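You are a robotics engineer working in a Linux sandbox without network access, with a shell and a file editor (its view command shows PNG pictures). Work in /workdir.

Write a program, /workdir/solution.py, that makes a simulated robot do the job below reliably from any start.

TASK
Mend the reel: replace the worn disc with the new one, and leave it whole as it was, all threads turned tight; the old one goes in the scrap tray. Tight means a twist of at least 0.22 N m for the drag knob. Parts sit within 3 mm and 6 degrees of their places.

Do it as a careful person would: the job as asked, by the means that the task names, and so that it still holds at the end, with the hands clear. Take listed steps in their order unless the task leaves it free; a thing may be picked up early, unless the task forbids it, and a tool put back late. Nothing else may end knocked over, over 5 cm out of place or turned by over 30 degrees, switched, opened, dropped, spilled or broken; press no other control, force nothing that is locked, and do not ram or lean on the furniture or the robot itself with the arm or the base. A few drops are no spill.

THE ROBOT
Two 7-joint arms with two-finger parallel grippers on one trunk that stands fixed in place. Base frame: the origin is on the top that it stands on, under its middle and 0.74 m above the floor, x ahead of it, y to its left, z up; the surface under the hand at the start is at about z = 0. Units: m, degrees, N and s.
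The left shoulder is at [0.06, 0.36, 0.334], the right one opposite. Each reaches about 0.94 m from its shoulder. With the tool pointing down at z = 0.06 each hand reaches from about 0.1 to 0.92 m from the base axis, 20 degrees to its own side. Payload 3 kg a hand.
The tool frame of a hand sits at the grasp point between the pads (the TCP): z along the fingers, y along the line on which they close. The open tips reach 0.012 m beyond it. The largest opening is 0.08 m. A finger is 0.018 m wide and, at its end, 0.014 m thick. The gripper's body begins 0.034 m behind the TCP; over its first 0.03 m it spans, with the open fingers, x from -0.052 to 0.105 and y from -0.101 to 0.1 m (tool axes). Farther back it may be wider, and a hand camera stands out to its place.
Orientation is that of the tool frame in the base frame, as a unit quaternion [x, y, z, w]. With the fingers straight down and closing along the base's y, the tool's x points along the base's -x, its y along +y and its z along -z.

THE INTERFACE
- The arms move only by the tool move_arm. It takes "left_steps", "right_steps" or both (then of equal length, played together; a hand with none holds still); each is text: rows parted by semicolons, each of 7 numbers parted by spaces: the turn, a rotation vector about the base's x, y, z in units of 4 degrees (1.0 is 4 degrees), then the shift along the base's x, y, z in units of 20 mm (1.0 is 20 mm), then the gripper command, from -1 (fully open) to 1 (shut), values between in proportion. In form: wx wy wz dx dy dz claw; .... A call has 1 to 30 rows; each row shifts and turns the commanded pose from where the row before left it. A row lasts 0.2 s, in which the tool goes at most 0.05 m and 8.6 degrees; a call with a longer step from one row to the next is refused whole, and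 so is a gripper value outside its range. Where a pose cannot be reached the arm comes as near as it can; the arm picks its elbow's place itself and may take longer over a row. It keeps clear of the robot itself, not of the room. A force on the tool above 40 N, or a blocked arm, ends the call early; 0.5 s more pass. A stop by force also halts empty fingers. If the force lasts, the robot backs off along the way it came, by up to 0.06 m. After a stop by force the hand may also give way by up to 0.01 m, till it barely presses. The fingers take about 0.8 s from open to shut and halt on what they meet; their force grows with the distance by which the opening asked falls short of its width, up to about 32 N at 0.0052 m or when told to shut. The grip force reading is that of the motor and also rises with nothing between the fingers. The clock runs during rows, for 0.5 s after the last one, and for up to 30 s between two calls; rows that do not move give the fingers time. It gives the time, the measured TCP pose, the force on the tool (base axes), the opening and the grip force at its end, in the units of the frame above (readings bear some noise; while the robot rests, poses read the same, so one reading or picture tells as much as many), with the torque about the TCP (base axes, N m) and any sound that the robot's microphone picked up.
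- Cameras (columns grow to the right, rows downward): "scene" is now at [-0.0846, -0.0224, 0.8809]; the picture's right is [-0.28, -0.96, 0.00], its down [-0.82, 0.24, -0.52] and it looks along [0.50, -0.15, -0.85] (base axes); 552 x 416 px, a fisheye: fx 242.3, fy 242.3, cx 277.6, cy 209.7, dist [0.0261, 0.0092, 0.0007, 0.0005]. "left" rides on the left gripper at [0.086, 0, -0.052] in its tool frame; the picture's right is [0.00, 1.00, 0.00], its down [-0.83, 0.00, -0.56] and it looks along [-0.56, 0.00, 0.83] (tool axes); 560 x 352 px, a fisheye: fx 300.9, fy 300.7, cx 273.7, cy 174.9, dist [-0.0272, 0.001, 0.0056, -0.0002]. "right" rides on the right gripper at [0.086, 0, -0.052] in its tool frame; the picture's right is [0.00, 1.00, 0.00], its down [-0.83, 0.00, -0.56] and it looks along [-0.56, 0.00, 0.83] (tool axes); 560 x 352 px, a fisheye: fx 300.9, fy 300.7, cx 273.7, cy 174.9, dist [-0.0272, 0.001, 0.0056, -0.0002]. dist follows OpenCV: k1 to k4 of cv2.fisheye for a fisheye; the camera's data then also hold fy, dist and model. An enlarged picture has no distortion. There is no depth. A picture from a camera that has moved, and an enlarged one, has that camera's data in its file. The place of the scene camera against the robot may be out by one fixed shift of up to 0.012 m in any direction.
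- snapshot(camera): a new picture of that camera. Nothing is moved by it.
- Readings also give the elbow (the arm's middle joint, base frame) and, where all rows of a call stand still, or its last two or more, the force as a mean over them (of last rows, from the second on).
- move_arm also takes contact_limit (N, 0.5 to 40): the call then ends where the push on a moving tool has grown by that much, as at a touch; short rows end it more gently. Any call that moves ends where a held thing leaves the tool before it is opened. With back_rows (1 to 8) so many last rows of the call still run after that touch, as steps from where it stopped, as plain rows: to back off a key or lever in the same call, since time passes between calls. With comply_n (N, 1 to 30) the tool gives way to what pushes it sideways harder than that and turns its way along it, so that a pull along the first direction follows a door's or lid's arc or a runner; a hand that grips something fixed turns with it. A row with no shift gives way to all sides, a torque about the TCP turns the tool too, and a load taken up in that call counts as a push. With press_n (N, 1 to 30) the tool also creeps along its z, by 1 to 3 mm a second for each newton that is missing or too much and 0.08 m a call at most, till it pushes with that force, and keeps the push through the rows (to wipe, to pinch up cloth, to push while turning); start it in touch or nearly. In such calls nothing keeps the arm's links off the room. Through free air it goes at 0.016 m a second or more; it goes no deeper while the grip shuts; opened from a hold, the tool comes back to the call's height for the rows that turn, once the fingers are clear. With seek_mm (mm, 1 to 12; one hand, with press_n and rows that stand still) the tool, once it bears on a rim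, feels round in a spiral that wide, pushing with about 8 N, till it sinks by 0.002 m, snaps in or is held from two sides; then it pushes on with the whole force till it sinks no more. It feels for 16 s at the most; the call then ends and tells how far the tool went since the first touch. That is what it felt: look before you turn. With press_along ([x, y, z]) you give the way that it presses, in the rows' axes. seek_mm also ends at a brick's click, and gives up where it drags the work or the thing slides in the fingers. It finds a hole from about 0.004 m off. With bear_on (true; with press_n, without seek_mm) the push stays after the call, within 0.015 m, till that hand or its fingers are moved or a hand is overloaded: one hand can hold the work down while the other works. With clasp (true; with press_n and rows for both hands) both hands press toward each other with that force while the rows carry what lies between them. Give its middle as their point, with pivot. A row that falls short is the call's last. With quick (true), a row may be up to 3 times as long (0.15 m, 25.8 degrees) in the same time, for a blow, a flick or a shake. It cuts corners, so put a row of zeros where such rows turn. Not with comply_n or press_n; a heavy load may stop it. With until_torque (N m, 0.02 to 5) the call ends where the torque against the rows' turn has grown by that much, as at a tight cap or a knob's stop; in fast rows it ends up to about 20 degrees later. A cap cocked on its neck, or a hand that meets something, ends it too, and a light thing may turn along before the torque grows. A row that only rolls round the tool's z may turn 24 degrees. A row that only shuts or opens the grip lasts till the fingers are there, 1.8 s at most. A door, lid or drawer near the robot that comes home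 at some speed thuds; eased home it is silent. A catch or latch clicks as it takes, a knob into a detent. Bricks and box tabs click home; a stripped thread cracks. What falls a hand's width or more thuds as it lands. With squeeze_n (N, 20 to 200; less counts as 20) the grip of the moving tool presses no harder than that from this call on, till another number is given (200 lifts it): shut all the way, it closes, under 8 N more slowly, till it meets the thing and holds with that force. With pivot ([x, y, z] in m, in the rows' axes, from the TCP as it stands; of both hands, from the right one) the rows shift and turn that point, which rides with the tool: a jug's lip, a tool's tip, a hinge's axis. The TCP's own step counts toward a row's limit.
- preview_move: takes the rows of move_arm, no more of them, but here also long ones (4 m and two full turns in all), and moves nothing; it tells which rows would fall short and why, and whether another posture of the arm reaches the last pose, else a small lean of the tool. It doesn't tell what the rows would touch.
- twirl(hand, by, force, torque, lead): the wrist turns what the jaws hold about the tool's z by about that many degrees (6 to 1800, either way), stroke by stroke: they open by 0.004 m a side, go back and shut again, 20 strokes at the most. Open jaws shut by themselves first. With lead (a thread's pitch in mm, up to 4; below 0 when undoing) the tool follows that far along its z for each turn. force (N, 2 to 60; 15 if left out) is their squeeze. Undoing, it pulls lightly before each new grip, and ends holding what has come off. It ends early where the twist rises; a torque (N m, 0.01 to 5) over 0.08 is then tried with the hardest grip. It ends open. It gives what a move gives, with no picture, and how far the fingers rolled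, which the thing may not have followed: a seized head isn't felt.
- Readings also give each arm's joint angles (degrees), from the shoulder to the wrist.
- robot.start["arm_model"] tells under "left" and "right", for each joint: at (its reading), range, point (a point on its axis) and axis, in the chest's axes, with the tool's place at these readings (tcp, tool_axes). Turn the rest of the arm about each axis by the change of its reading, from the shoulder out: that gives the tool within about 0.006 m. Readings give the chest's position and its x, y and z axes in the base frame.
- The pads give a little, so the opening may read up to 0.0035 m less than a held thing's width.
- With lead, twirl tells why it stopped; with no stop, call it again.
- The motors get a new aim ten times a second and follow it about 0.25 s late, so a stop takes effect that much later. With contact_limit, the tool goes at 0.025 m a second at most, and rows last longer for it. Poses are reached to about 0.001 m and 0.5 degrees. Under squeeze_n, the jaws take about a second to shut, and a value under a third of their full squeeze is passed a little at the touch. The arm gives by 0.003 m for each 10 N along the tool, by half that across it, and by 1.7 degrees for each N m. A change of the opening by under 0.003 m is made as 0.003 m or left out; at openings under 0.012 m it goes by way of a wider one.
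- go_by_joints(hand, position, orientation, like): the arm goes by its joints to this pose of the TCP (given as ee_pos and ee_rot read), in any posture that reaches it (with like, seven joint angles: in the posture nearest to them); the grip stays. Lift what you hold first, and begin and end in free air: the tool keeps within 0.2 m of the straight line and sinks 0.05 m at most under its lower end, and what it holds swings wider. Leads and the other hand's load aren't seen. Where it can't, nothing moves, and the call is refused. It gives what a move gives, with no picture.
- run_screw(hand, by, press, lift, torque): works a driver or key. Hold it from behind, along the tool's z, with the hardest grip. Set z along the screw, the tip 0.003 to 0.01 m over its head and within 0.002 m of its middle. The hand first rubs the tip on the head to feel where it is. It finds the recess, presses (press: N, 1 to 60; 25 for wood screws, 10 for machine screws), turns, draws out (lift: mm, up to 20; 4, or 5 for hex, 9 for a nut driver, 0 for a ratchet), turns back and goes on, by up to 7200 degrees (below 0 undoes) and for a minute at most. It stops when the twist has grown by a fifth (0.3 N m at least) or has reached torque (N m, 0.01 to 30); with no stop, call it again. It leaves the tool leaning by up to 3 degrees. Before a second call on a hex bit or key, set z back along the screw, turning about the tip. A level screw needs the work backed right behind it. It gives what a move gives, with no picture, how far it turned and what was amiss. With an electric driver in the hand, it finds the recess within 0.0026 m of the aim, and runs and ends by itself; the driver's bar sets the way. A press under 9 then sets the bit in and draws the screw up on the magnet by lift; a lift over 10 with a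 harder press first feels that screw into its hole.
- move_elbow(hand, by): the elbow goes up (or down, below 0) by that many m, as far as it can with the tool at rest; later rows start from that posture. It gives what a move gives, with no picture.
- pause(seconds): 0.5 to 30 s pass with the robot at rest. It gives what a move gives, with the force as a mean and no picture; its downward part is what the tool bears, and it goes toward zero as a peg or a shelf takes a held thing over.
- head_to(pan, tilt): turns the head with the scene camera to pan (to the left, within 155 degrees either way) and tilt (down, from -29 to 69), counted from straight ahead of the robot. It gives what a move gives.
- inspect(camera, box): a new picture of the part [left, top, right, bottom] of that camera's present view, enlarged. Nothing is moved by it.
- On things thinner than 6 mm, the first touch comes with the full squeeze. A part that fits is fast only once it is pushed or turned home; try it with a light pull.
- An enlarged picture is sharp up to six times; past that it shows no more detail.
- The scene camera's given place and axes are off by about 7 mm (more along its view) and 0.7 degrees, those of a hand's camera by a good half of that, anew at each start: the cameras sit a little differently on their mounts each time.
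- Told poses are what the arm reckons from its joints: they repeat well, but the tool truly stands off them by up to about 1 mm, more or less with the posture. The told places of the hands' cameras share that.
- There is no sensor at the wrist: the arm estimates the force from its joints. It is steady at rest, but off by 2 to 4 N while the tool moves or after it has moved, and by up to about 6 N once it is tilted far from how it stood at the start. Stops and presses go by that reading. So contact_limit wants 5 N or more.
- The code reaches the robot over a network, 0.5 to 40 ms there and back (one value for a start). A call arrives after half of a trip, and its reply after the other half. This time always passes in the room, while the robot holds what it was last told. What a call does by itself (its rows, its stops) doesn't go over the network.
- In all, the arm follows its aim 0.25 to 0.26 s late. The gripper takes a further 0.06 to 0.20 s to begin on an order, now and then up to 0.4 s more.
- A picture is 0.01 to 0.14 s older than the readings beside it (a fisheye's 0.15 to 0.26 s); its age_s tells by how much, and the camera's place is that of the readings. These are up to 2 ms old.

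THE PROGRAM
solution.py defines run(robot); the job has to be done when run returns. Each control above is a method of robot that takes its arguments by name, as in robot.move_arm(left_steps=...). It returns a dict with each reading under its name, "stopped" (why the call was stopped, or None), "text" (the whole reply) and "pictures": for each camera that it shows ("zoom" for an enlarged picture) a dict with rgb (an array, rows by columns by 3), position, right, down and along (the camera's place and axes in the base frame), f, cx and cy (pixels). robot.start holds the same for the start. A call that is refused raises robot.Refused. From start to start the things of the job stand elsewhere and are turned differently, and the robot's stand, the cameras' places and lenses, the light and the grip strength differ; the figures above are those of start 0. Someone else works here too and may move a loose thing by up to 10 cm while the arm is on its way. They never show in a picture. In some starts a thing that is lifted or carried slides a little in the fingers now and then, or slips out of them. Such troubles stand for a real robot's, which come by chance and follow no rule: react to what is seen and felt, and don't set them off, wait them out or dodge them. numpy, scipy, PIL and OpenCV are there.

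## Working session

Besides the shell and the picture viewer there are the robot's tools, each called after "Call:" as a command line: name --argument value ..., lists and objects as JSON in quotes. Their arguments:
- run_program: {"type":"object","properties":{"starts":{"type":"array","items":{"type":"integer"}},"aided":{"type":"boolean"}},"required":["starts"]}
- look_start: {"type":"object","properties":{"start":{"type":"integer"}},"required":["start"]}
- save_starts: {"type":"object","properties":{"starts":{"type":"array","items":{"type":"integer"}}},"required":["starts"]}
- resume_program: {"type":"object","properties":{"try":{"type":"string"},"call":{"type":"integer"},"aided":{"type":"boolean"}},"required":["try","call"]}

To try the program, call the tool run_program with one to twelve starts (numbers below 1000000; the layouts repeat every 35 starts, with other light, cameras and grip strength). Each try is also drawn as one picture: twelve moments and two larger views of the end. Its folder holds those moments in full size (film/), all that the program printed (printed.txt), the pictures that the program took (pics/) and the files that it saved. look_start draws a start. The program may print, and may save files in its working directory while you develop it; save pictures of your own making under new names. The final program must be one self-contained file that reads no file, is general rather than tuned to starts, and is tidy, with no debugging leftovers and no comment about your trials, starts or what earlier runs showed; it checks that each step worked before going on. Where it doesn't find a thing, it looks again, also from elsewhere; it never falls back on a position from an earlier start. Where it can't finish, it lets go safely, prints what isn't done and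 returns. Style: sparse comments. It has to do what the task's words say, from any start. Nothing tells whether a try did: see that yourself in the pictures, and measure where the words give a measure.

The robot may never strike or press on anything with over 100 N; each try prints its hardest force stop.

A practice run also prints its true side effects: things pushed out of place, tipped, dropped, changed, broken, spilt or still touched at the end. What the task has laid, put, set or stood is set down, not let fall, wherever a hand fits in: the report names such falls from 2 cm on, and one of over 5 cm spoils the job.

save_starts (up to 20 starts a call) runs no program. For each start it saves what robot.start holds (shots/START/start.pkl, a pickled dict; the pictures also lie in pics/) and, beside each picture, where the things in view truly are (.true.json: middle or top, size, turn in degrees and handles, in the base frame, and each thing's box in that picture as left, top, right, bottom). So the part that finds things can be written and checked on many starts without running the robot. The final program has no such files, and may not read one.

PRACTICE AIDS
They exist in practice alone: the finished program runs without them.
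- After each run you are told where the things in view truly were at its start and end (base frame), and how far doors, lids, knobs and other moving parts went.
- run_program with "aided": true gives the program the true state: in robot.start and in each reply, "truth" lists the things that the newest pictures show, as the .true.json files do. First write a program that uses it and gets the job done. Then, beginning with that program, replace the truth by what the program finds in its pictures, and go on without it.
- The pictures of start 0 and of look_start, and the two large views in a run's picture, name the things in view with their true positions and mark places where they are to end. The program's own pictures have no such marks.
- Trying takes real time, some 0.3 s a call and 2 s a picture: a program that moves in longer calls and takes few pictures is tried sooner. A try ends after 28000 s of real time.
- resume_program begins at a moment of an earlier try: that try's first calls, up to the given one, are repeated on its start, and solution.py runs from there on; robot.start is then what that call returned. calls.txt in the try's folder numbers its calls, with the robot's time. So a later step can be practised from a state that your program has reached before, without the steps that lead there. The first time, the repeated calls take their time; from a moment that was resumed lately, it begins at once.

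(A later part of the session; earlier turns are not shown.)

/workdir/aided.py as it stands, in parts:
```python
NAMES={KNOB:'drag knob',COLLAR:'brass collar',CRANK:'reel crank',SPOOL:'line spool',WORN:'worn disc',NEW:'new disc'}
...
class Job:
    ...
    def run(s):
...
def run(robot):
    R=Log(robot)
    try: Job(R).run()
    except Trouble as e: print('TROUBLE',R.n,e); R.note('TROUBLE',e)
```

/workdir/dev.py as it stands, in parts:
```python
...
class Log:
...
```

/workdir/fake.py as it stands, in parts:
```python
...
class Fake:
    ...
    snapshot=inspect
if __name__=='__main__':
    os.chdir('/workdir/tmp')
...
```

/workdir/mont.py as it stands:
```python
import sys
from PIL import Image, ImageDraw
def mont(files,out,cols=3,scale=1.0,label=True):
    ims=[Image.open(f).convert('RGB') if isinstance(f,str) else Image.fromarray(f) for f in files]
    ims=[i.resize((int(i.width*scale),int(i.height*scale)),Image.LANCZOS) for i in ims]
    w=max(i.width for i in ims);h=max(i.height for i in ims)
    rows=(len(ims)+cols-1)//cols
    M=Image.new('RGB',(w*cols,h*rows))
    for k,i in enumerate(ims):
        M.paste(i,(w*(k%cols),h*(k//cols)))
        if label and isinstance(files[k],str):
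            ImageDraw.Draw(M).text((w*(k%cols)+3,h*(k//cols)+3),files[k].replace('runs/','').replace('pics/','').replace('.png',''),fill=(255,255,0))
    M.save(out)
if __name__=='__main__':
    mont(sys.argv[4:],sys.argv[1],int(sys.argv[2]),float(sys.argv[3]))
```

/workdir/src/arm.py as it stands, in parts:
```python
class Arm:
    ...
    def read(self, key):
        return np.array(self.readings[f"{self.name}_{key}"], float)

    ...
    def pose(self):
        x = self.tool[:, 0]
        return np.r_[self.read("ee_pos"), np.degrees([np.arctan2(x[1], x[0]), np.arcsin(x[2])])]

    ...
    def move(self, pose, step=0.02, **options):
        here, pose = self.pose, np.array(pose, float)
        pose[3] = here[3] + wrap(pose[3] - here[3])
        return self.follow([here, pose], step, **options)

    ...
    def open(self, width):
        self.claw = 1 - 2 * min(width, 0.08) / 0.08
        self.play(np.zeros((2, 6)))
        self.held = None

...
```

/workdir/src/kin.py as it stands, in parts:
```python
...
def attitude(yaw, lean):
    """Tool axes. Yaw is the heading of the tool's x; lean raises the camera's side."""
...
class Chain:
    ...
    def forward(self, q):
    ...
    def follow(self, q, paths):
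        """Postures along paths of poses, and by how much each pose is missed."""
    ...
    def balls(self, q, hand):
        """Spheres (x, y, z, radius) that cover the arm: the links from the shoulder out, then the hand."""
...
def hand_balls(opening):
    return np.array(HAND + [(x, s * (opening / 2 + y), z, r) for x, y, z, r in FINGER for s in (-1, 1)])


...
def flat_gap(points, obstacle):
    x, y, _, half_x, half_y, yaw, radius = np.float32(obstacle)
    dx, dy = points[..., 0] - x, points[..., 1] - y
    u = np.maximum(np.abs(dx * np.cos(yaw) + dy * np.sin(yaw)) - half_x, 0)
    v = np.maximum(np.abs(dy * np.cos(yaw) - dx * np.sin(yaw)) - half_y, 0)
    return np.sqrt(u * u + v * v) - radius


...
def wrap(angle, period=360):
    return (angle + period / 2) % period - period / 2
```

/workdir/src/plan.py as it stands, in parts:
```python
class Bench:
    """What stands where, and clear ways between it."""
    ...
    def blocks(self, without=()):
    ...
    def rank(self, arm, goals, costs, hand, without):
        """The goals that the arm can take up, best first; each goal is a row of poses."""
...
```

```bash
cd /workdir; python3 - <<'E'
s=open('fake.py').read()
s=s[:s.index("if __name__")]+'''
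def draw(B,f):
    import cv2
    X,Y=np.meshgrid(np.arange(0.62,-0.12,-0.002),np.arange(0.45,-0.52,-0.002),indexing='ij'); P=np.stack([X,Y],-1)
    im=np.full(X.shape+(3,),230,np.uint8)
    for b in sorted(B.blocks()+B.mast+[b for a in B.arms for b in a.foot],key=lambda b:b[2]):
        im[S.flat_gap(P,b)<=0.001]=(200-min(b[2],0.3)*600,100,min(b[2],0.3)*800)
    for a in B.arms:
        for b in a.chain.balls(a.joints,S.hand_balls(0.04)): cv2.circle(im,(int((0.45-b[1])/0.002),int((0.62-b[0])/0.002)),int(b[3]/0.002),(170,170,170),1)
    cv2.imwrite(f,im)
def debug_plan():
    p0=S.Bench.plan
    def plan(s,arm,goals,opening,costs=0,without=()):
        try: return p0(s,arm,goals,opening,costs,without)
        except S.OutOfReach:
            import traceback
            r=s.rank(arm,goals,costs,S.hand_balls(opening),without) if len(goals) else []
            print('   fail',arm.name,[f.name for f in traceback.extract_stack()][3:-2],arm.held and arm.held.name,[getattr(w,'name',w) for w in without],'goals',len(goals),'ranked',len(r),arm.pose.round(3),r[0].round(3).tolist() if r else '')
            raise
    S.Bench.plan=plan
if __name__=='__main__':
    S.Arm.grips=lambda s,p:True
    S.Job.inhand=lambda *a:None
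    t0=S.Job.true; debug_plan()
    S.Job.true=lambda s,n: next((v for p,v in s.bench.loose.items() if S.NAMES[p]==n),None) if any(S.NAMES[p]==n for p in s.bench.loose) else t0(s,n)
    for n in sys.argv[1:]:
        os.makedirs(f'/workdir/tmp/f{n}',exist_ok=True); os.chdir(f'/workdir/tmp/f{n}')
        t=time.time(); F=Fake(n); J=S.Job(S.Log(F)); e='ok'
        try: J.run()
        except S.Trouble as x: e=x
        draw(J.bench,'end.png')
        print(n,e,round(time.time()-t),round(F.st['time_s']),[l.strip() for l in open('log.txt') if 'RELAY' in l],flush=True)
'''
open('fake.py','w').write(s)
E
export OMP_NUM_THREADS=1; python3 fake.py 0 3 4 7 8 9 15 18 19; python3 mont.py tmp/m.png 3 1 $(for i in 0 3 4 7 8 9 15 18 19; do echo tmp/f$i/end.png; done)
```

```text
   fail left [] None ['new disc'] goals 24 ranked 1 [1.00e-01 1.35e-01 7.60e-02 1.40e+02 3.50e+01] [[0.066, -0.166, 0.076, 322.0, 35.0], [0.066, -0.166, 0.016, 322.0, 35.0]]
   fail left [] None ['spool'] goals 24 ranked 0 [  0.219  -0.146   0.146 -70.     35.   ] 
0 the left arm finds no clear way 6 277 ['>> RELAY new']
   fail left [] None ['spool'] goals 24 ranked 0 [  0.22   -0.096   0.146 -90.     35.   ] 
3 the left arm finds no clear way 3 209 []
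   fail left [] None ['reel'] goals 6 ranked 0 [5.57e-01 5.60e-02 3.08e-01 1.80e+02 1.15e-01] 
4 the left arm finds no clear way 0 4 []
   fail left ['over_reel'] None ['reel'] goals 10 ranked 1 [0.44  0.18  0.096 0.    0.   ] [[0.221, -0.096, 0.146, -110.0, 35.0], [0.221, -0.096, 0.044, -110.0, 35.0]]
7 the left arm finds no clear way 3 133 []
   fail left [] None ['crank'] goals 2 ranked 0 [   0.297   -0.127    0.168 -105.      -0.   ] 
8 the left arm finds no clear way 4 238 []
   fail left [] None ['spool'] goals 24 ranked 1 [  0.27   -0.146   0.146 -90.     35.   ] [[0.1, -0.16, 0.1, -105.0, 0.0], [0.1, -0.16, 0.04, -105.0, 0.0]]
9 the left arm finds no clear way 4 204 []
   fail left ['over_reel'] None ['reel'] goals 10 ranked 0 [ 1.60e-01 -2.00e-02  9.60e-02 -1.35e+02  0.00e+00] 
15 the left arm finds no clear way 2 127 []
   fail left [] worn disc [] goals 324 ranked 0 [  0.32   -0.196   0.146 -90.     35.   ] 
   fail right [] None ['worn disc'] goals 24 ranked 20 [  0.28  -0.58   0.44 180.     0.  ] [[0.4, 0.244, 0.076, 330.0, 35.0], [0.4, 0.244, 0.016, 330.0, 35.0]]
18 the right arm finds no clear way 4 173 ['>> RELAY worn']
   fail left ['over_reel'] None ['reel'] goals 10 ranked 4 [4.2e-01 2.2e-01 9.6e-02 1.2e+02 0.0e+00] [[0.171, -0.146, 0.146, -100.0, 35.0], [0.171, -0.146, 0.044, -100.0, 35.0]]
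19 the left arm finds no clear way 3 157 []
```

View /workdir/tmp/m.png

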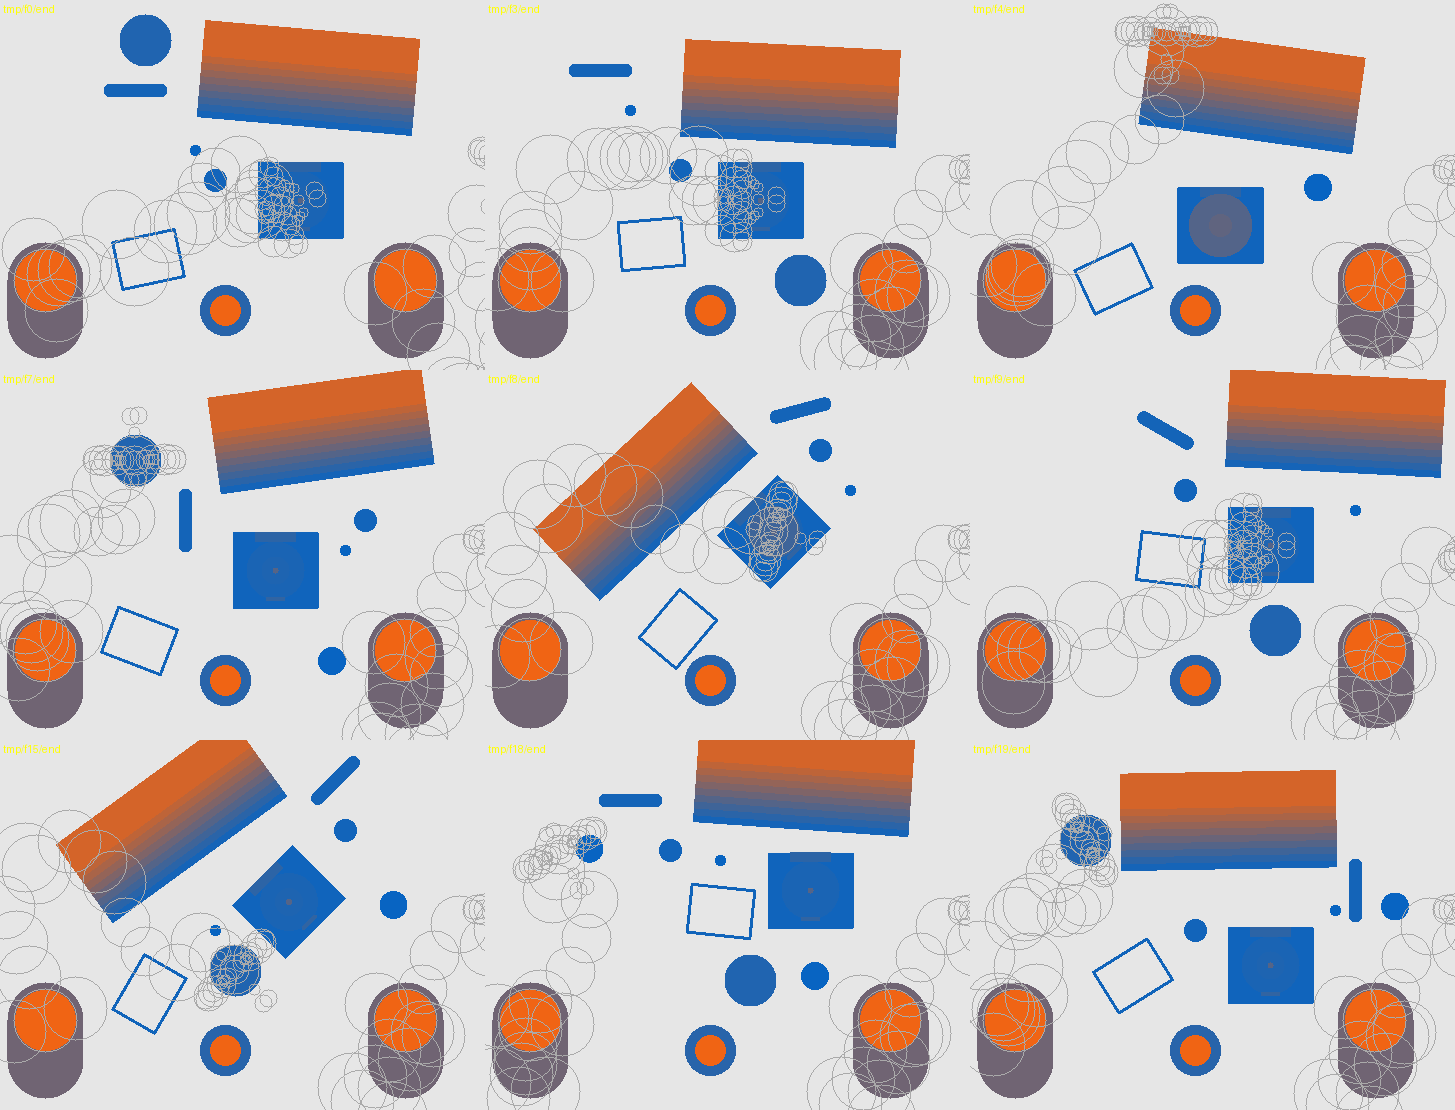

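```bash
cd /workdir; cat src/head.py src/kin.py src/arm.py dev.py > solution.py; cat >> solution.py <<'E'
def run(robot):
    R=Log(robot); rd=dict(R.start); L=Arm(R,'left',rd); np.set_printoptions(suppress=True,precision=3)
    def mv(p):
        here=L.pose; p=np.array(p,float); p[3]=here[3]+wrap(p[3]-here[3])
        Q,m=L.chain.follow(L.joints,np.linspace(here,p,20)[None]); ok=L.move(p,0.03)
        print('mv',p,ok,np.degrees(L.joints).round(),'emu-real',np.degrees(Q[0,-1]-L.joints).round())
    def swivel(a):
        q=L.joints; here=L.pose
        for i in range(20):
            P,A,t,T=L.chain.forward(q); J=np.c_[np.cross(A,t-P),A]; n=np.linalg.svd(J.T)[2][-1]
            n*=np.sign(np.linalg.det(np.c_[J,n]))
            q=L.chain.follow(q+n*np.radians(a)/20,here[None,None])[0][0,0]
        t=rd['time_s']
        try: rd.update(R.go_by_joints(hand='left',position=here[:3].tolist(),orientation=rd['left_ee_rot'],like=np.degrees(q).tolist()))
        except R.Refused as e: print('refused',e)
        print('sw',a,np.degrees(q).round(),'want-real',np.degrees(q-L.joints).round(),round(rd['time_s']-t,1),L.pose-here)
    mv([0.6,0.08,0.36,180,0]); mv([0.27,-0.05,0.36,180,0]); mv([0.27,-0.05,0.22,90,0]); mv([0.27,-0.05,0.22,0,0]); mv([0.27,-0.05,0.22,-90,35])
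    mv([0.27,-0.05,0.22,20,35]);mv([0.27,-0.05,0.22,130,35]); mv([0.27,-0.05,0.22,90,0])
    for i in range(2): mv([0.27,-0.05,0.26,90,0]);mv([0.27,-0.05,0.22,90,0])
    for a in (20,40,-60,-60,-40): swivel(a); mv([0.27,-0.05,0.26,90,0]);mv([0.27,-0.05,0.22,90,0])
    t=rd['time_s']; rd.update(R.move_elbow(hand='left',by=0.3)); print(np.degrees(L.joints).round(),rd['time_s']-t,rd['left_elbow'])
    for p in ([0.27,-0.05,0.22,-90,35],[0.4,0.3,0.12,0,0]):
        here=L.pose; q=L.chain.follow(L.joints,np.linspace(here,p,20)[None])[0][0,-1]; t=rd['time_s']; d=np.degrees(q-L.joints).round()
        rd.update(R.go_by_joints(hand='left',position=p[:3],orientation=Rotation.from_matrix(attitude(*p[3:])).as_quat().tolist(),like=np.degrees(q).tolist()))
        print('go',d,np.degrees(q-L.joints).round(),round(rd['time_s']-t,1),L.pose)
E
```

```text
(no output)
```

Call:
run_program --starts '[1]' --aided true

```text
start 1: the program ran to its end; ended at 57 s after 30 calls; force stops 0; side effects: none; picture: runs/008_start1/film.png
truly, at the start (base frame, m): new disc middle [0.301, -0.385, 0.005], turned 143.0 degrees; line spool middle [0.32, -0.2, 0.058], turned -90.0 degrees; reel crank middle [0.32, -0.2, 0.091], turned -90.0 degrees; brass collar middle [0.32, -0.2, 0.092], turned -90.0 degrees; drag knob middle [0.32, -0.2, 0.109], turned -90.0 degrees; scrap top [0.214, -0.006, 0.004], turned -91.0 degrees; leaflet middle [0.579, -0.105, 0.133], turned -95.0 degrees
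truly, at the end (base frame, m): new disc middle [0.301, -0.385, 0.005], turned 143.0 degrees; line spool middle [0.32, -0.2, 0.058], turned -90.0 degrees; reel crank middle [0.32, -0.2, 0.091], turned -90.0 degrees; brass collar middle [0.32, -0.2, 0.092], turned -90.0 degrees; drag knob middle [0.32, -0.2, 0.109], turned -90.0 degrees; scrap top [0.214, -0.006, 0.004], turned -91.0 degrees; scrap tray middle [0.214, -0.006, 0.011], turned -91.0 degrees; folded orange t-shirt middle [0.2, 0.678, 0.031], turned -89.0 degrees; leaflet middle [0.579, -0.105, 0.133], turned -95.0 degrees
ue [121. -17. -58. 140. -18.  51. -14.] emu-real [ 1. -0. -0.  0. -1. -0.  1.]
mv [ 0.27 -0.05  0.22 90.    0.  ] True [125. -11. -63. 143. -15.  43. -16.] emu-real [-1.  0.  1. -0.  1.  0. -1.]
mv [ 0.27 -0.05  0.26 90.    0.  ] True [121. -17. -57. 140. -19.  51. -13.] emu-real [ 1. -0. -1. -0. -0.  0.  0.]
mv [ 0.27 -0.05  0.22 90.    0.  ] True [126. -11. -64. 142. -14.  44. -17.] emu-real [-2.  0.  2.  0.  0. -0.  0.]
sw 20 [113.  -8. -50. 143.  -9.  43. -20.] want-real [ 4. -1. -4.  0. -2. -0.  1.] 1.2 [-0.  0.  0.  0.  0.]
mv [ 0.27 -0.05  0.26 90.    0.  ] True [107. -13. -44. 140. -12.  50. -18.] emu-real [ 1. -0. -1.  0. -0. -0.  0.]
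mv [ 0.27 -0.05  0.22 90.    0.  ] True [108.  -7. -45. 143.  -8.  43. -22.] emu-real [ 1. -0. -1.  0. -0. -0.  0.]
sw 40 [ 80.  -5. -17. 143.  -2.  42. -25.] want-real [-5.  0.  5.  0.  1. -0. -1.] 1.6 [ 0.     0.    -0.     0.     0.162]
mv [ 0.27 -0.05  0.26 90.    0.  ] True [ 79. -10. -16. 141.  -4.  49. -24.] emu-real [ 6. -0. -6.  0. -1. -0.  1.]
mv [ 0.27 -0.05  0.22 90.    0.  ] True [ 79.  -6. -16. 143.  -2.  42. -25.] emu-real [ 1.  0. -1. -0. -0.  0. -0.]
sw -60 [120. -10. -57. 143. -12.  43. -18.] want-real [ 5. -1. -5.  0. -2.  0.  2.] 1.8 [0.001 0.    0.    0.    0.163]
mv [ 0.27 -0.05  0.26 90.    0.  ] True [112. -14. -49. 141. -14.  50. -17.] emu-real [ 1.  0. -1. -0. -0.  0.  0.]
mv [ 0.27 -0.05  0.22 90.    0.  ] True [113.  -8. -50. 143.  -9.  43. -20.] emu-real [ 1. -0. -1.  0. -0.  0. -0.]
sw -60 [143. -27. -80. 141. -36.  50.  -1.] want-real [ 2. -3. -2. -0. -3.  2.  2.] 1.5 [ 0.     0.     0.     0.162 -0.001]
mv [ 0.27 -0.05  0.26 90.    0.  ] True [135. -28. -70. 139. -32.  55.  -4.] emu-real [ 1. -0. -0. -0. -1.  0.  1.]
mv [ 0.27 -0.05  0.22 90.    0.  ] True [141. -24. -78. 142. -32.  48.  -3.] emu-real [ 0.  0. -0. -0.  1. -0. -1.]
sw -40 [149. -47. -83. 139. -54.  63.  12.] want-real [ 1. -4. -0. -0. -3.  3.  2.] 1.3 [ 0.     0.     0.    -0.    -0.081]
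mv [ 0.27 -0.05  0.26 90.    0.  ] True [144. -44. -76. 137. -48.  66.   8.] emu-real [ 0.  0. -0. -0. -0.  0. -0.]
mv [ 0.27 -0.05  0.22 90.    0.  ] True [148. -43. -83. 139. -51.  60.   9.] emu-real [ 0. -1.  0. -0. -1.  1.  1.]
[133. -14. -70. 142. -19.  44. -13.] 1.3999999999999986 [0.1518, 0.3451, 0.6471]
go [   1.  -30.  -20.   11.  -62.  -28. -145.] [-0. -1.  0.  0. -1.  1.  0.] 4.1 [  0.27   -0.05    0.22  -89.906  34.897]
go [-51.   7.   3.   8.  17.  26.  32.] [ 0. -1. -0. -0. -1.  1.  1.] 2.2 [0.4   0.3   0.12  0.    0.115]
```

```bash
cd /workdir; head -14 runs/008_start1/printed.txt | tr -s ' '; grep go_by runs/008_start1/log.txt | sed 's/position.*\] t/ t/' | cut -c1-200
```

```text
mv [ 0.6 0.08 0.36 180. 0. ] True [ 21. 9. 7. 102. -1. 68. 28.] emu-real [ 0. 0. -0. 0. -0. -0. 0.]
mv [ 0.27 -0.05 0.36 180. 0. ] True [ 36. -18. 25. 132. 8. 65. 56.] emu-real [ 1. 0. -1. -0. -0. -0. 0.]
mv [ 0.27 -0.05 0.22 -270. 0. ] True [ 44. -5. 19. 143. 2. 42. -29.] emu-real [ 1. -0. -1. 0. 0. 0. -0.]
mv [ 0.27 -0.05 0.22 0. 0. ] True [ 48. -5. 15. 143. 2. 43. -118.] emu-real [ 1. 0. -1. 0. 0. -1. -0.]
mv [ 0.27 -0.05 0.22 -90. 35. ] True [ 127. -23. -74. 161. -12. -2. -209.] emu-real [-0. 0. 1. 0. 1. -1. -0.]
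mv [ 0.27 -0.05 0.22 20. 35. ] True [125. -3. -52. 141. -48. 55. -53.] emu-real [-140. -66. 141. 0. 93. -2. -67.]
mv [ 0.27 -0.05 0.22 130. 35. ] True [112. 24. -56. 115. 21. 89. -6.] emu-real [-0. -0. 0. 0. -0. -0. 0.]
mv [ 0.27 -0.05 0.22 90. 0. ] True [125. -11. -63. 143. -15. 43. -16.] emu-real [-1. 1. 1. -0. 1. 0. -1.]
mv [ 0.27 -0.05 0.26 90. 0. ] True [121. -17. -58. 140. -18. 51. -14.] emu-real [ 1. -0. -0. 0. -1. -0. 1.]
mv [ 0.27 -0.05 0.22 90. 0. ] True [125. -11. -63. 143. -15. 43. -16.] emu-real [-1. 0. 1. -0. 1. 0. -1.]
mv [ 0.27 -0.05 0.26 90. 0. ] True [121. -17. -57. 140. -19. 51. -13.] emu-real [ 1. -0. -1. -0. -0. 0. 0.]
mv [ 0.27 -0.05 0.22 90. 0. ] True [126. -11. -64. 142. -14. 44. -17.] emu-real [-2. 0. 2. 0. 0. -0. 0.]
sw 20 [113. -8. -50. 143. -9. 43. -20.] want-real [ 4. -1. -4. 0. -2. -0. 1.] 1.2 [-0. 0. 0. 0. 0.]
mv [ 0.27 -0.05 0.26 90. 0. ] True [107. -13. -44. 140. -12. 50. -18.] emu-real [ 1. -0. -1. 0. -0. -0. 0.]
#13 go_by l hand=left  t31.9 [0.269 -0.0501 0.2193] [89.9 0.1 -0.4] F[0.5 -0.1 0.6] Tz0.05 o0.08 g0.1 
#16 go_by l hand=left  t35.8 [0.27 -0.0502 0.22] [89.8 0.2 0.1] F[0.3 1.5 0.5] Tz-0.03 o0.08 g0.0 
#19 go_by l hand=left  t39.9 [0.2706 -0.0498 0.2202] [90.4 -0.1 -0.1] F[0.6 0.4 0.1] Tz0.05 o0.08 g0.0 
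#22 go_by l hand=left  t43.6 [0.2701 -0.0504 0.2201] [90.3 -0.0 0.3] F[0.2 0.5 1.3] Tz0.05 o0.08 g0.0 
#25 go_by l hand=left  t47.2 [0.2697 -0.05 0.2204] [90.3 -0.1 0.4] F[0.1 1.0 0.1] Tz0.1 o0.08 g0.0 
#29 go_by l hand=left  t55.0 [0.27 -0.0501 0.22] [-89.9 34.9 0.0] F[0.5 0.1 -0.4] Tz0.08 o0.08 g0.1 
#30 go_by l hand=left  t57.2 [0.3998 0.3005 0.1199] [0.0 0.1 0.0] F[1.0 0.9 1.4] Tz0.0 o0.08 g0.1 
```

```bash
cd /workdir && ls && cat src/head.py src/kin.py
```

```text
aided.py
dev.py
fake.py
layouts.json
mont.py
pics
runs
shots
sl.py
solution.py
src
start0
sv.py
t_kin.py
t_self.py
tmp
vlib.py
xlib.py
"""Replace the worn drag disc of the reel: strip the spindle, swap the discs, build the reel up again.

A pose is (x, y, z, yaw, lean) and a place on the bench is (x, y, yaw), in metres and degrees.
"""
from collections import namedtuple

import cv2
import numpy as np
from scipy import ndimage
from scipy.optimize import least_squares, minimize
from scipy.spatial.transform import Rotation

# seat: height of its foot on the reel; grip: TCP above its foot; width: opening that holds it
Part = namedtuple("Part", "name seat height radius grip width lean")
KNOB = Part("drag knob", 0.098, 0.023, 0.022, 0.0205, 0.040, 0)
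COLLAR = Part("brass collar", 0.087, 0.011, 0.0105, 0.014, 0.0203, 0)
CRANK = Part("crank", 0.078, 0.026, 0.0125, 0.0138, 0.0243, 0)
SPOOL = Part("spool", 0.038, 0.040, 0.051, 0.0395, 0.0321, 0)
WORN = Part("worn disc", 0.028, 0.010, 0.027, 0.0165, 0.053, 35)
NEW = WORN._replace(name="new disc")
CRANK_ARM = 0.05
SPINDLE_TIP = 0.107
PITCH = 0.001
TRAY_HALF, TRAY_RIM, TRAY_FLOOR = (0.065, 0.05), 0.022, 0.004
LEAFLET_HALF, LEAFLET_DEPTH, LEAFLET_RUN, LEAFLET_TOP = 0.21, 0.193, 0.137, 0.265

FOREARM = [(0.35, 0, 0.065), (0.28, 0, 0.065), (0.22, 0.01, 0.065), (0.15, 0.06, 0.05), (0.08, 0.08, 0.05),
           (0, 0.075, 0.06), (0, 0, 0.062)]
HAND = ([(0, 0, z, 0.05) for z in (-0.225, -0.18, -0.14)]
        + [(0, y, -0.13, 0.032) for y in (-0.06, 0.06)]
        + [(0, y, -0.082, 0.031) for y in np.linspace(-0.074, 0.074, 5)]
        + [(0, y, -0.053, 0.021) for y in np.linspace(-0.083, 0.083, 9)]
        + [(0.088, y, -0.06, 0.02) for y in (-0.008, 0.008)] + [(0.055, 0, -0.078, 0.012)]
        + [(-0.04, y, z, 0.016) for y in (-0.007, 0.007) for z in (-0.056, -0.07)])
FINGER = [(0, 0.017, -0.026, 0.012), (0, 0.011, -0.011, 0.011), (0, 0.006, 0.003, 0.0105)]
UPPER_ARM, WRIST, LINKS = 6, 13, 16
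SHOULDER = {"left": (0.06, 0.36), "right": (0.06, -0.36)}
REST = {"left": (0.40, 0.30, 0.44), "right": (0.28, -0.58, 0.44)}


class Trouble(Exception):
    pass


class Dropped(Trouble):
    pass


class OutOfReach(Trouble):
    pass
def rotation(vectors):
    v = np.asarray(vectors, float)
    return Rotation.from_rotvec(v.reshape(-1, 3)).as_matrix().reshape(v.shape + (3,))


def attitude(yaw, lean):
    """Tool axes. Yaw is the heading of the tool's x; lean raises the camera's side."""
    yaw, lean = np.radians(yaw), np.radians(lean)
    c, s, cl, sl = np.cos(yaw), np.sin(yaw), np.cos(lean), np.sin(lean)
    x = np.stack([c * cl, s * cl, sl + 0 * c], -1)
    z = np.stack([c * sl, s * sl, -cl + 0 * c], -1)
    return np.stack([x, np.cross(z, x), z], -1)


class Chain:
    """Kinematics of one arm, for many postures at once."""

    def __init__(self, model, chest):
        self.at = np.radians(model["at"])
        self.low, self.high = np.radians(model["range"]).T
        self.point = np.array(model["point"]) + chest
        self.axis = np.array(model["axis"])
        self.tcp = np.array(model["tcp"]) + chest
        self.tool = np.array(model["tool_axes"]).T

    def forward(self, q):
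        turns = rotation((q - self.at)[..., None] * self.axis)
        frame, point = np.eye(3), np.broadcast_to(self.point[0], q.shape[:-1] + (3,))
        points, axes = [], []
        for i, link in enumerate(np.diff([*self.point, self.tcp], axis=0)):
            frame = frame @ turns[..., i, :, :]
            points.append(point)
            axes.append(frame @ self.axis[i])
            point = point + frame @ link
        return np.stack(points, -2), np.stack(axes, -2), point, frame @ self.tool

    def follow(self, q, paths):
        """Postures along paths of poses, and by how much each pose is missed."""
        q = np.tile(q, (len(paths), 1))
        postures, misses = [], []
        for poses in paths.transpose(1, 0, 2):
            aim = attitude(poses[:, 3], poses[:, 4])
            for _ in range(4):
                points, axes, tcp, tool = self.forward(q)
                twist = np.cross(tool, aim, axis=1).sum(2) / 2
                error = np.concatenate([poses[:, :3] - tcp, 0.3 * twist], 1)
                jac = np.concatenate([np.cross(axes, tcp[:, None] - points), 0.3 * axes], 2)
                for _ in range(2):
                    gram = jac.transpose(0, 2, 1) @ jac + 1e-4 * np.eye(6)
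                    step = (jac @ np.linalg.solve(gram, error[..., None]))[..., 0]
                    jac[((q <= self.low) & (step < 0)) | ((q >= self.high) & (step > 0))] = 0
                q = np.clip(q + np.clip(step, -0.5, 0.5), self.low, self.high)
            postures.append(q)
            misses.append(np.linalg.norm(error, axis=1))
        return np.stack(postures, 1), np.stack(misses, 1)

    def balls(self, q, hand):
        """Spheres (x, y, z, radius) that cover the arm: the links from the shoulder out, then the hand."""
        points, axes, tcp, tool = self.forward(q)
        p, a = np.moveaxis(points, -2, 0), np.moveaxis(axes, -2, 0)
        fore, side = a[4] * self.axis[0, 2], a[5] * self.axis[0, 2]
        links = [(p[1] + s * a[1], 0.065) for s in (-0.065, 0, 0.065)]
        links += [(p[1] + s * (p[2] - p[1]), 0.065) for s in (0.3, 0.55, 0.8)]
        links += [(p[3] + s * a[3], 0.07) for s in (-0.05, 0.05)]
        links += [(p[4] - s * fore + t * side, r) for s, t, r in FOREARM]
        links += [((p[4] + tcp - 0.207 * tool[..., 2]) / 2, 0.06)]
        links = np.stack([np.concatenate([c, np.full_like(c[..., :1], r)], -1) for c, r in links], -2)
        return np.concatenate([links, carried(hand, tcp, tool)], -2).astype(np.float32)


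def hand_balls(opening):
    return np.array(HAND + [(x, s * (opening / 2 + y), z, r) for x, y, z, r in FINGER for s in (-1, 1)])


def carried(balls, tcp, tool):
    centres = tcp[..., None, :] + balls[:, :3] @ np.swapaxes(tool, -1, -2)
    return np.concatenate([centres, np.broadcast_to(balls[:, 3:], centres[..., :1].shape)], -1).astype(np.float32)


def block(x, y, top, half=(0, 0), yaw=0, radius=0):
    """An obstacle that stands on the bench: a rectangle with rounded corners."""
    return [x, y, top, *half, np.radians(yaw), radius]


def flat_gap(points, obstacle):
    x, y, _, half_x, half_y, yaw, radius = np.float32(obstacle)
    dx, dy = points[..., 0] - x, points[..., 1] - y
    u = np.maximum(np.abs(dx * np.cos(yaw) + dy * np.sin(yaw)) - half_x, 0)
    v = np.maximum(np.abs(dy * np.cos(yaw) - dx * np.sin(yaw)) - half_y, 0)
    return np.sqrt(u * u + v * v) - radius


def gap_to_blocks(balls, blocks):
    square = np.ones_like(balls[..., 0])
    for b in blocks:
        square = np.minimum(square, np.maximum(flat_gap(balls, b), 0) ** 2 + np.maximum(balls[..., 2] - b[2], 0) ** 2)
    return (np.sqrt(square) - balls[..., 3]).min(-1)


def gap_between(balls, others):
    a, b = balls[..., :3], np.swapaxes(others[..., :3], -1, -2)
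    square = (a * a).sum(-1, keepdims=True) + (b * b).sum(-2, keepdims=True) - 2 * a @ b
    return (np.sqrt(np.abs(square)) - balls[..., 3:] - others[..., None, :, 3]).min((-1, -2))


def legs(path, count):
    """Each leg of the paths cut into count steps."""
    steps = np.linspace(path[..., :-1, :], path[..., 1:, :], count + 1, axis=-2)[..., 1:, :]
    return steps.reshape(path.shape[:-2] + (-1, 5))


def local(place, x, y=0.0):
    """A point given in the frame of a place (x, y, yaw)."""
    c, s = np.cos(np.radians(place[2])), np.sin(np.radians(place[2]))
    return np.array([place[0] + c * x - s * y, place[1] + s * x + c * y])


def raised(pose, height):
    return np.asarray(pose, float) + [0, 0, height, 0, 0]


def wrap(angle, period=360):
    return (angle + period / 2) % period - period / 2
```

```bash
cd /workdir && cat src/arm.py src/plan.py
```

```text
class Arm:
    def __init__(self, robot, name, readings):
        self.robot, self.name, self.readings = robot, name, readings
        self.chain = Chain(robot.start["arm_model"][name], np.array(readings["chest position"]))
        self.claw = -1.0
        self.held = None
        x, y = SHOULDER[name]
        self.foot = [block(x, y, 0.33, radius=0.06), block(x - 0.04, y, 0.14, (0.04, 0), radius=0.075)]

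    def read(self, key):
        return np.array(self.readings[f"{self.name}_{key}"], float)

    @property
    def joints(self):
        return np.radians(self.read("joint angles"))

    @property
    def tool(self):
        return Rotation.from_quat(self.read("ee_rot")).as_matrix()

    @property
    def pose(self):
        x = self.tool[:, 0]
        return np.r_[self.read("ee_pos"), np.degrees([np.arctan2(x[1], x[0]), np.arcsin(x[2])])]

    def steps(self, poses):
        poses = np.array(poses)
        tools = np.concatenate([[self.tool], attitude(poses[:, 3], poses[:, 4])])
        turns = Rotation.from_matrix(tools[1:] @ tools[:-1].transpose(0, 2, 1)).as_rotvec(degrees=True)
        return np.c_[turns, np.diff([self.read("ee_pos"), *poses[:, :3]], axis=0)]

    def rows(self, steps):
        rows = np.c_[np.array(steps) / [4, 4, 4, 0.02, 0.02, 0.02], np.full(len(steps), self.claw)]
        return {f"{self.name}_steps": "; ".join(" ".join(f"{v:.4f}" for v in row) for row in rows)}

    def play(self, steps, **options):
        """Runs the steps (turn in degrees, shift in metres); tells whether all of them ran."""
        for i in range(0, len(steps), 30):
            self.readings.update(self.robot.move_arm(**self.rows(steps[i:i + 30]), **options))
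            if self.readings["stopped"] or "out of reach" in self.readings["text"]:
                return False
        return True

    def can_follow(self, path):
        try:
            return "short" not in self.robot.preview_move(**self.rows(self.steps(legs(path, 3))))["text"]
        except self.robot.Refused:
            return False

    def follow(self, path, step=0.03, **options):
        poses = []
        for a, b in zip(path, path[1:]):
            length, turn = np.linalg.norm(b[:3] - a[:3]), np.linalg.norm(b[3:] - a[3:])
            poses += [*np.linspace(a, b, int(max(length / step, turn / 7.5)) + 2)[1:], b]
        return self.play(self.steps(poses), **options)

    def move(self, pose, step=0.02, **options):
        here, pose = self.pose, np.array(pose, float)
        pose[3] = here[3] + wrap(pose[3] - here[3])
        return self.follow([here, pose], step, **options)

    def lower(self, pose, step=0.004, limit=8):
        """Goes down in stages, each of which mends the error that the last one left."""
        for height in (0.006, 0.003, 0):
            if height == 0 or self.pose[2] > pose[2] + height + 0.002:
                if not self.move(raised(pose, height), step, contact_limit=limit):
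                    return False
        return True

    def open(self, width):
        self.claw = 1 - 2 * min(width, 0.08) / 0.08
        self.play(np.zeros((2, 6)))
        self.held = None

    def shut(self, squeeze=30):
        self.claw = 1.0
        self.play(np.zeros((3, 6)), squeeze_n=squeeze)

    def grips(self, part):
        return abs(self.read("opening") - part.width) < 0.003
class Bench:
    """What stands where, and clear ways between it."""

    def __init__(self, arms):
        self.arms = arms
        self.reel = self.leaflet = self.tray = self.bare = None
        self.stack = [WORN, SPOOL, CRANK, COLLAR, KNOB]
        self.loose = {}
        self.mast = [block(0, 0, 1, radius=0.03), block(0, 0, 0.05, radius=0.05)]

    def blocks(self, without=()):
        found = [footprint(part, place) for part, place in self.loose.items() if part not in without]
        if "reel" not in without:
            x, y, yaw = self.reel
            found += [block(x, y, 0.02, (0.075, 0.085), yaw), block(x, y, 0.033, radius=0.057),
                      block(x, y, SPINDLE_TIP, radius=0.005),
                      block(*local(self.reel, -0.057), 0.062, (0, 0.016), yaw, 0.003),
                      block(*local(self.reel, 0.066), 0.056, (0.009, 0.04), yaw)]
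            found += [block(x, y, p.seat + p.height, radius=p.radius + CRANK_ARM * (p is CRANK)) for p in self.stack]
        if self.leaflet is not None:
            for share in np.arange(10) / 10:
                front = LEAFLET_RUN * share
                found.append(block(*local(self.leaflet, (front + LEAFLET_DEPTH) / 2), LEAFLET_TOP * (share + 0.1),
                                   ((LEAFLET_DEPTH - front) / 2, LEAFLET_HALF + 0.005), self.leaflet[2]))
        if self.tray is not None:
            a, b = np.array(TRAY_HALF) - 0.002
            for s in (-1, 1):
                found.append(block(*local(self.tray, s * a), TRAY_RIM, (0, b), self.tray[2], 0.002))
                found.append(block(*local(self.tray, 0, s * b), TRAY_RIM, (a, 0), self.tray[2], 0.002))
        return found

    def gaps(self, arm, postures, hand, blocks):
        """Clearances of the arm from the things around, and from the robot itself."""
        other = next(a for a in self.arms if a is not arm)
        balls = arm.chain.balls(postures, hand)
        links = balls[..., UPPER_ARM:LINKS, :]
        room = np.minimum(gap_to_blocks(links, self.blocks()), (links[..., 2] - links[..., 3]).min(-1)) - 0.01
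        room = np.minimum(room, gap_to_blocks(balls[..., LINKS:, :], blocks))
        own = np.min([gap_to_blocks(balls, self.mast + other.foot),
                      gap_between(balls, other.chain.balls(other.joints, hand_balls(0.08))),
                      gap_to_blocks(balls[..., WRIST - 2:, :], arm.foot) - 0.02,
                      gap_between(balls[..., WRIST:, :], balls[..., :UPPER_ARM, :]) - 0.02], 0)
        return room, own

    def rank(self, arm, goals, costs, hand, without):
        """The goals that the arm can take up, best first; each goal is a row of poses."""
        here, blocks = arm.pose, self.blocks(without)
        solid = self.mast + [b for a in self.arms for b in a.foot]
        goals, costs = np.array(goals, float), np.zeros(len(goals)) + costs
        poses = legs(np.concatenate([goals[:, :1], goals], 1), 1)
        balls = carried(hand, poses[..., :3], attitude(poses[..., 3], poses[..., 4]))
        room, own = gap_to_blocks(balls, blocks).min(1), gap_to_blocks(balls, solid).min(1)
        first = costs + crowding(room, own)
        keep = [i for i in np.argsort(first) if room[i] > 0 and own[i] > 0][:150]
        if not keep:
            return []
        goals, costs = np.repeat(goals[keep], 2, 0), np.repeat(costs[keep], 2)
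        turn = (goals[:, 0, 3] - here[3]) % 360 - np.tile([0, 360], len(keep))
        goals[..., 3] += (here[3] + turn - goals[:, 0, 3])[:, None]
        paths = np.array([[here, [0.3, SHOULDER[arm.name][1] / -6, 0.2, *g[0, 3:]], *g] for g in goals])
        postures, miss = arm.chain.follow(arm.joints, legs(paths, 8))
        postures, miss = postures[:, 15:], miss[:, 15:].max(1)
        room, own = (g.min(1) for g in self.gaps(arm, postures, hand, blocks))
        slack = np.minimum(postures - arm.chain.low, arm.chain.high - postures).min((1, 2))
        stretch = postures[..., 3].min(1)
        costs += crowding(room, own) + np.abs(turn) / 1500 + np.exp(-slack / 0.12) + np.exp((0.6 - stretch) / 0.15)
        return [goals[i] for i in np.argsort(costs) if miss[i] < 0.002 and room[i] > 0 and own[i] > -0.015]

    def ways(self, arm, goal, hand):
        """Clear ways to a pose, best first."""
        here = arm.pose
        floor = max(here[2], goal[2])
        stops = [here[:2], goal[:2]] + [(x, y) for x in (0.2, 0.3) for y in (-0.25, -0.1, 0.05)]
        paths = []
        for z in [floor] + [z for z in (0.11, 0.18, 0.25, 0.36) if z > floor + 0.02]:
            up, over = np.r_[here[:2], z, here[3:]], np.r_[goal[:2], z, goal[3:]]
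            paths.append([here, up, up, over, over, goal])
            paths += [[here, up, np.r_[xy, z, here[3:]], np.r_[xy, z, goal[3:]], over, goal] for xy in stops]
        paths = np.array(paths)
        postures, miss = arm.chain.follow(arm.joints, np.concatenate([paths[:, :1], legs(paths, 12)], 1))
        room, own = self.gaps(arm, postures, hand, self.blocks())
        needed = np.minimum(0.012, np.minimum(room[:, 0], room[:, -1]) - 0.002)
        level = room[:, 12:-12].min(1)
        moves = np.diff(paths, axis=1)
        costs = np.linalg.norm(moves[..., :3], axis=-1).sum(1) + 0.02 * moves.any(-1).sum(1)
        costs += crowding(level - 0.01, own.min(1))
        clear = (miss.max(1) < 0.005) & (room.min(1) > needed) & (level > 0.004) & (own.min(1) > -0.025)
        return [paths[i][np.r_[True, moves[i].any(-1)]] for i in np.argsort(costs) if clear[i]]

    def plan(self, arm, goals, opening, costs=0, without=()):
        hand = loaded = hand_balls(opening)
        if arm.held:
            loaded = np.r_[hand, load_balls(arm.held, arm.pose[4])]
        for goal in self.rank(arm, goals, costs, hand, without)[:12]:
            for way in self.ways(arm, goal[0], loaded)[:4]:
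                if arm.can_follow(np.r_[way, goal[1:]]):
                    return way, goal
        raise OutOfReach(f"the {arm.name} arm finds no clear way")

    def reach(self, arm, goals, opening, costs=0, without=()):
        """Takes the arm to the first pose of the best goal, and gives that goal."""
        for _ in range(3):
            way, goal = self.plan(arm, goals, opening, costs, without)
            arrived = arm.follow(way)
            if arm.held and not arm.grips(arm.held):
                raise Dropped(f"the {arm.held.name} left the fingers")
            if arrived and np.linalg.norm(arm.pose[:3] - goal[0, :3]) < 0.005:
                return goal
        raise Trouble(f"the {arm.name} arm was stopped on its way")

    def free_spots(self, part):
        """Places on the bare bench where a part can be set down, and a cost for each."""
        spots = self.bare[np.linalg.norm(self.bare - self.reel[:2], axis=1) < 0.45]
        others = self.blocks([part]) + self.mast + [b for a in self.arms for b in a.foot]
        others.append(block(*self.tray[:2], TRAY_RIM, TRAY_HALF, self.tray[2], 0.01))
        others += [block(*self.loose[d][:2], 0, radius=0.05) for d in (NEW, WORN) if d in self.loose and d is not part]
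        places = np.array([[x, y, yaw] for x, y in spots for yaw in np.arange(0, 360, 30) + self.reel[2]])
        ends = np.stack([local(places.T, s * CRANK_ARM * (part is CRANK)).T for s in (-1, 0, 1)], 1)
        gap = np.min([flat_gap(ends, b).min(1) for b in others], 0) - part.radius
        costs = 2 * np.linalg.norm(places[:, :2] - self.reel[:2], axis=1) + np.exp(-gap / 0.015)
        keep = [i for i in np.argsort(costs) if gap[i] > 0.018]
        return places[keep], costs[keep]


def crowding(room, own):
    return np.exp(-room / 0.012) + np.exp(-own / 0.015)


def footprint(part, place):
    return block(*place[:2], part.height, (CRANK_ARM * (part is CRANK), 0), place[2], part.radius)


def load_balls(part, lean):
    """Spheres round the foot of a held part, in tool axes."""
    angles = np.arange(12) * np.pi / 6
    rim = (part.radius - 0.008) * np.c_[np.cos(angles), np.sin(angles)]
    inner = np.c_[np.linspace(-1, 1, 7), np.zeros(7)] * (CRANK_ARM if part is CRANK else part.radius / 2)
    flat = np.r_[rim, rim / 2, inner]
    return np.c_[np.c_[flat, np.full(len(flat), 0.008 - part.grip)] @ attitude(0, lean), np.full(len(flat), 0.012)]
```

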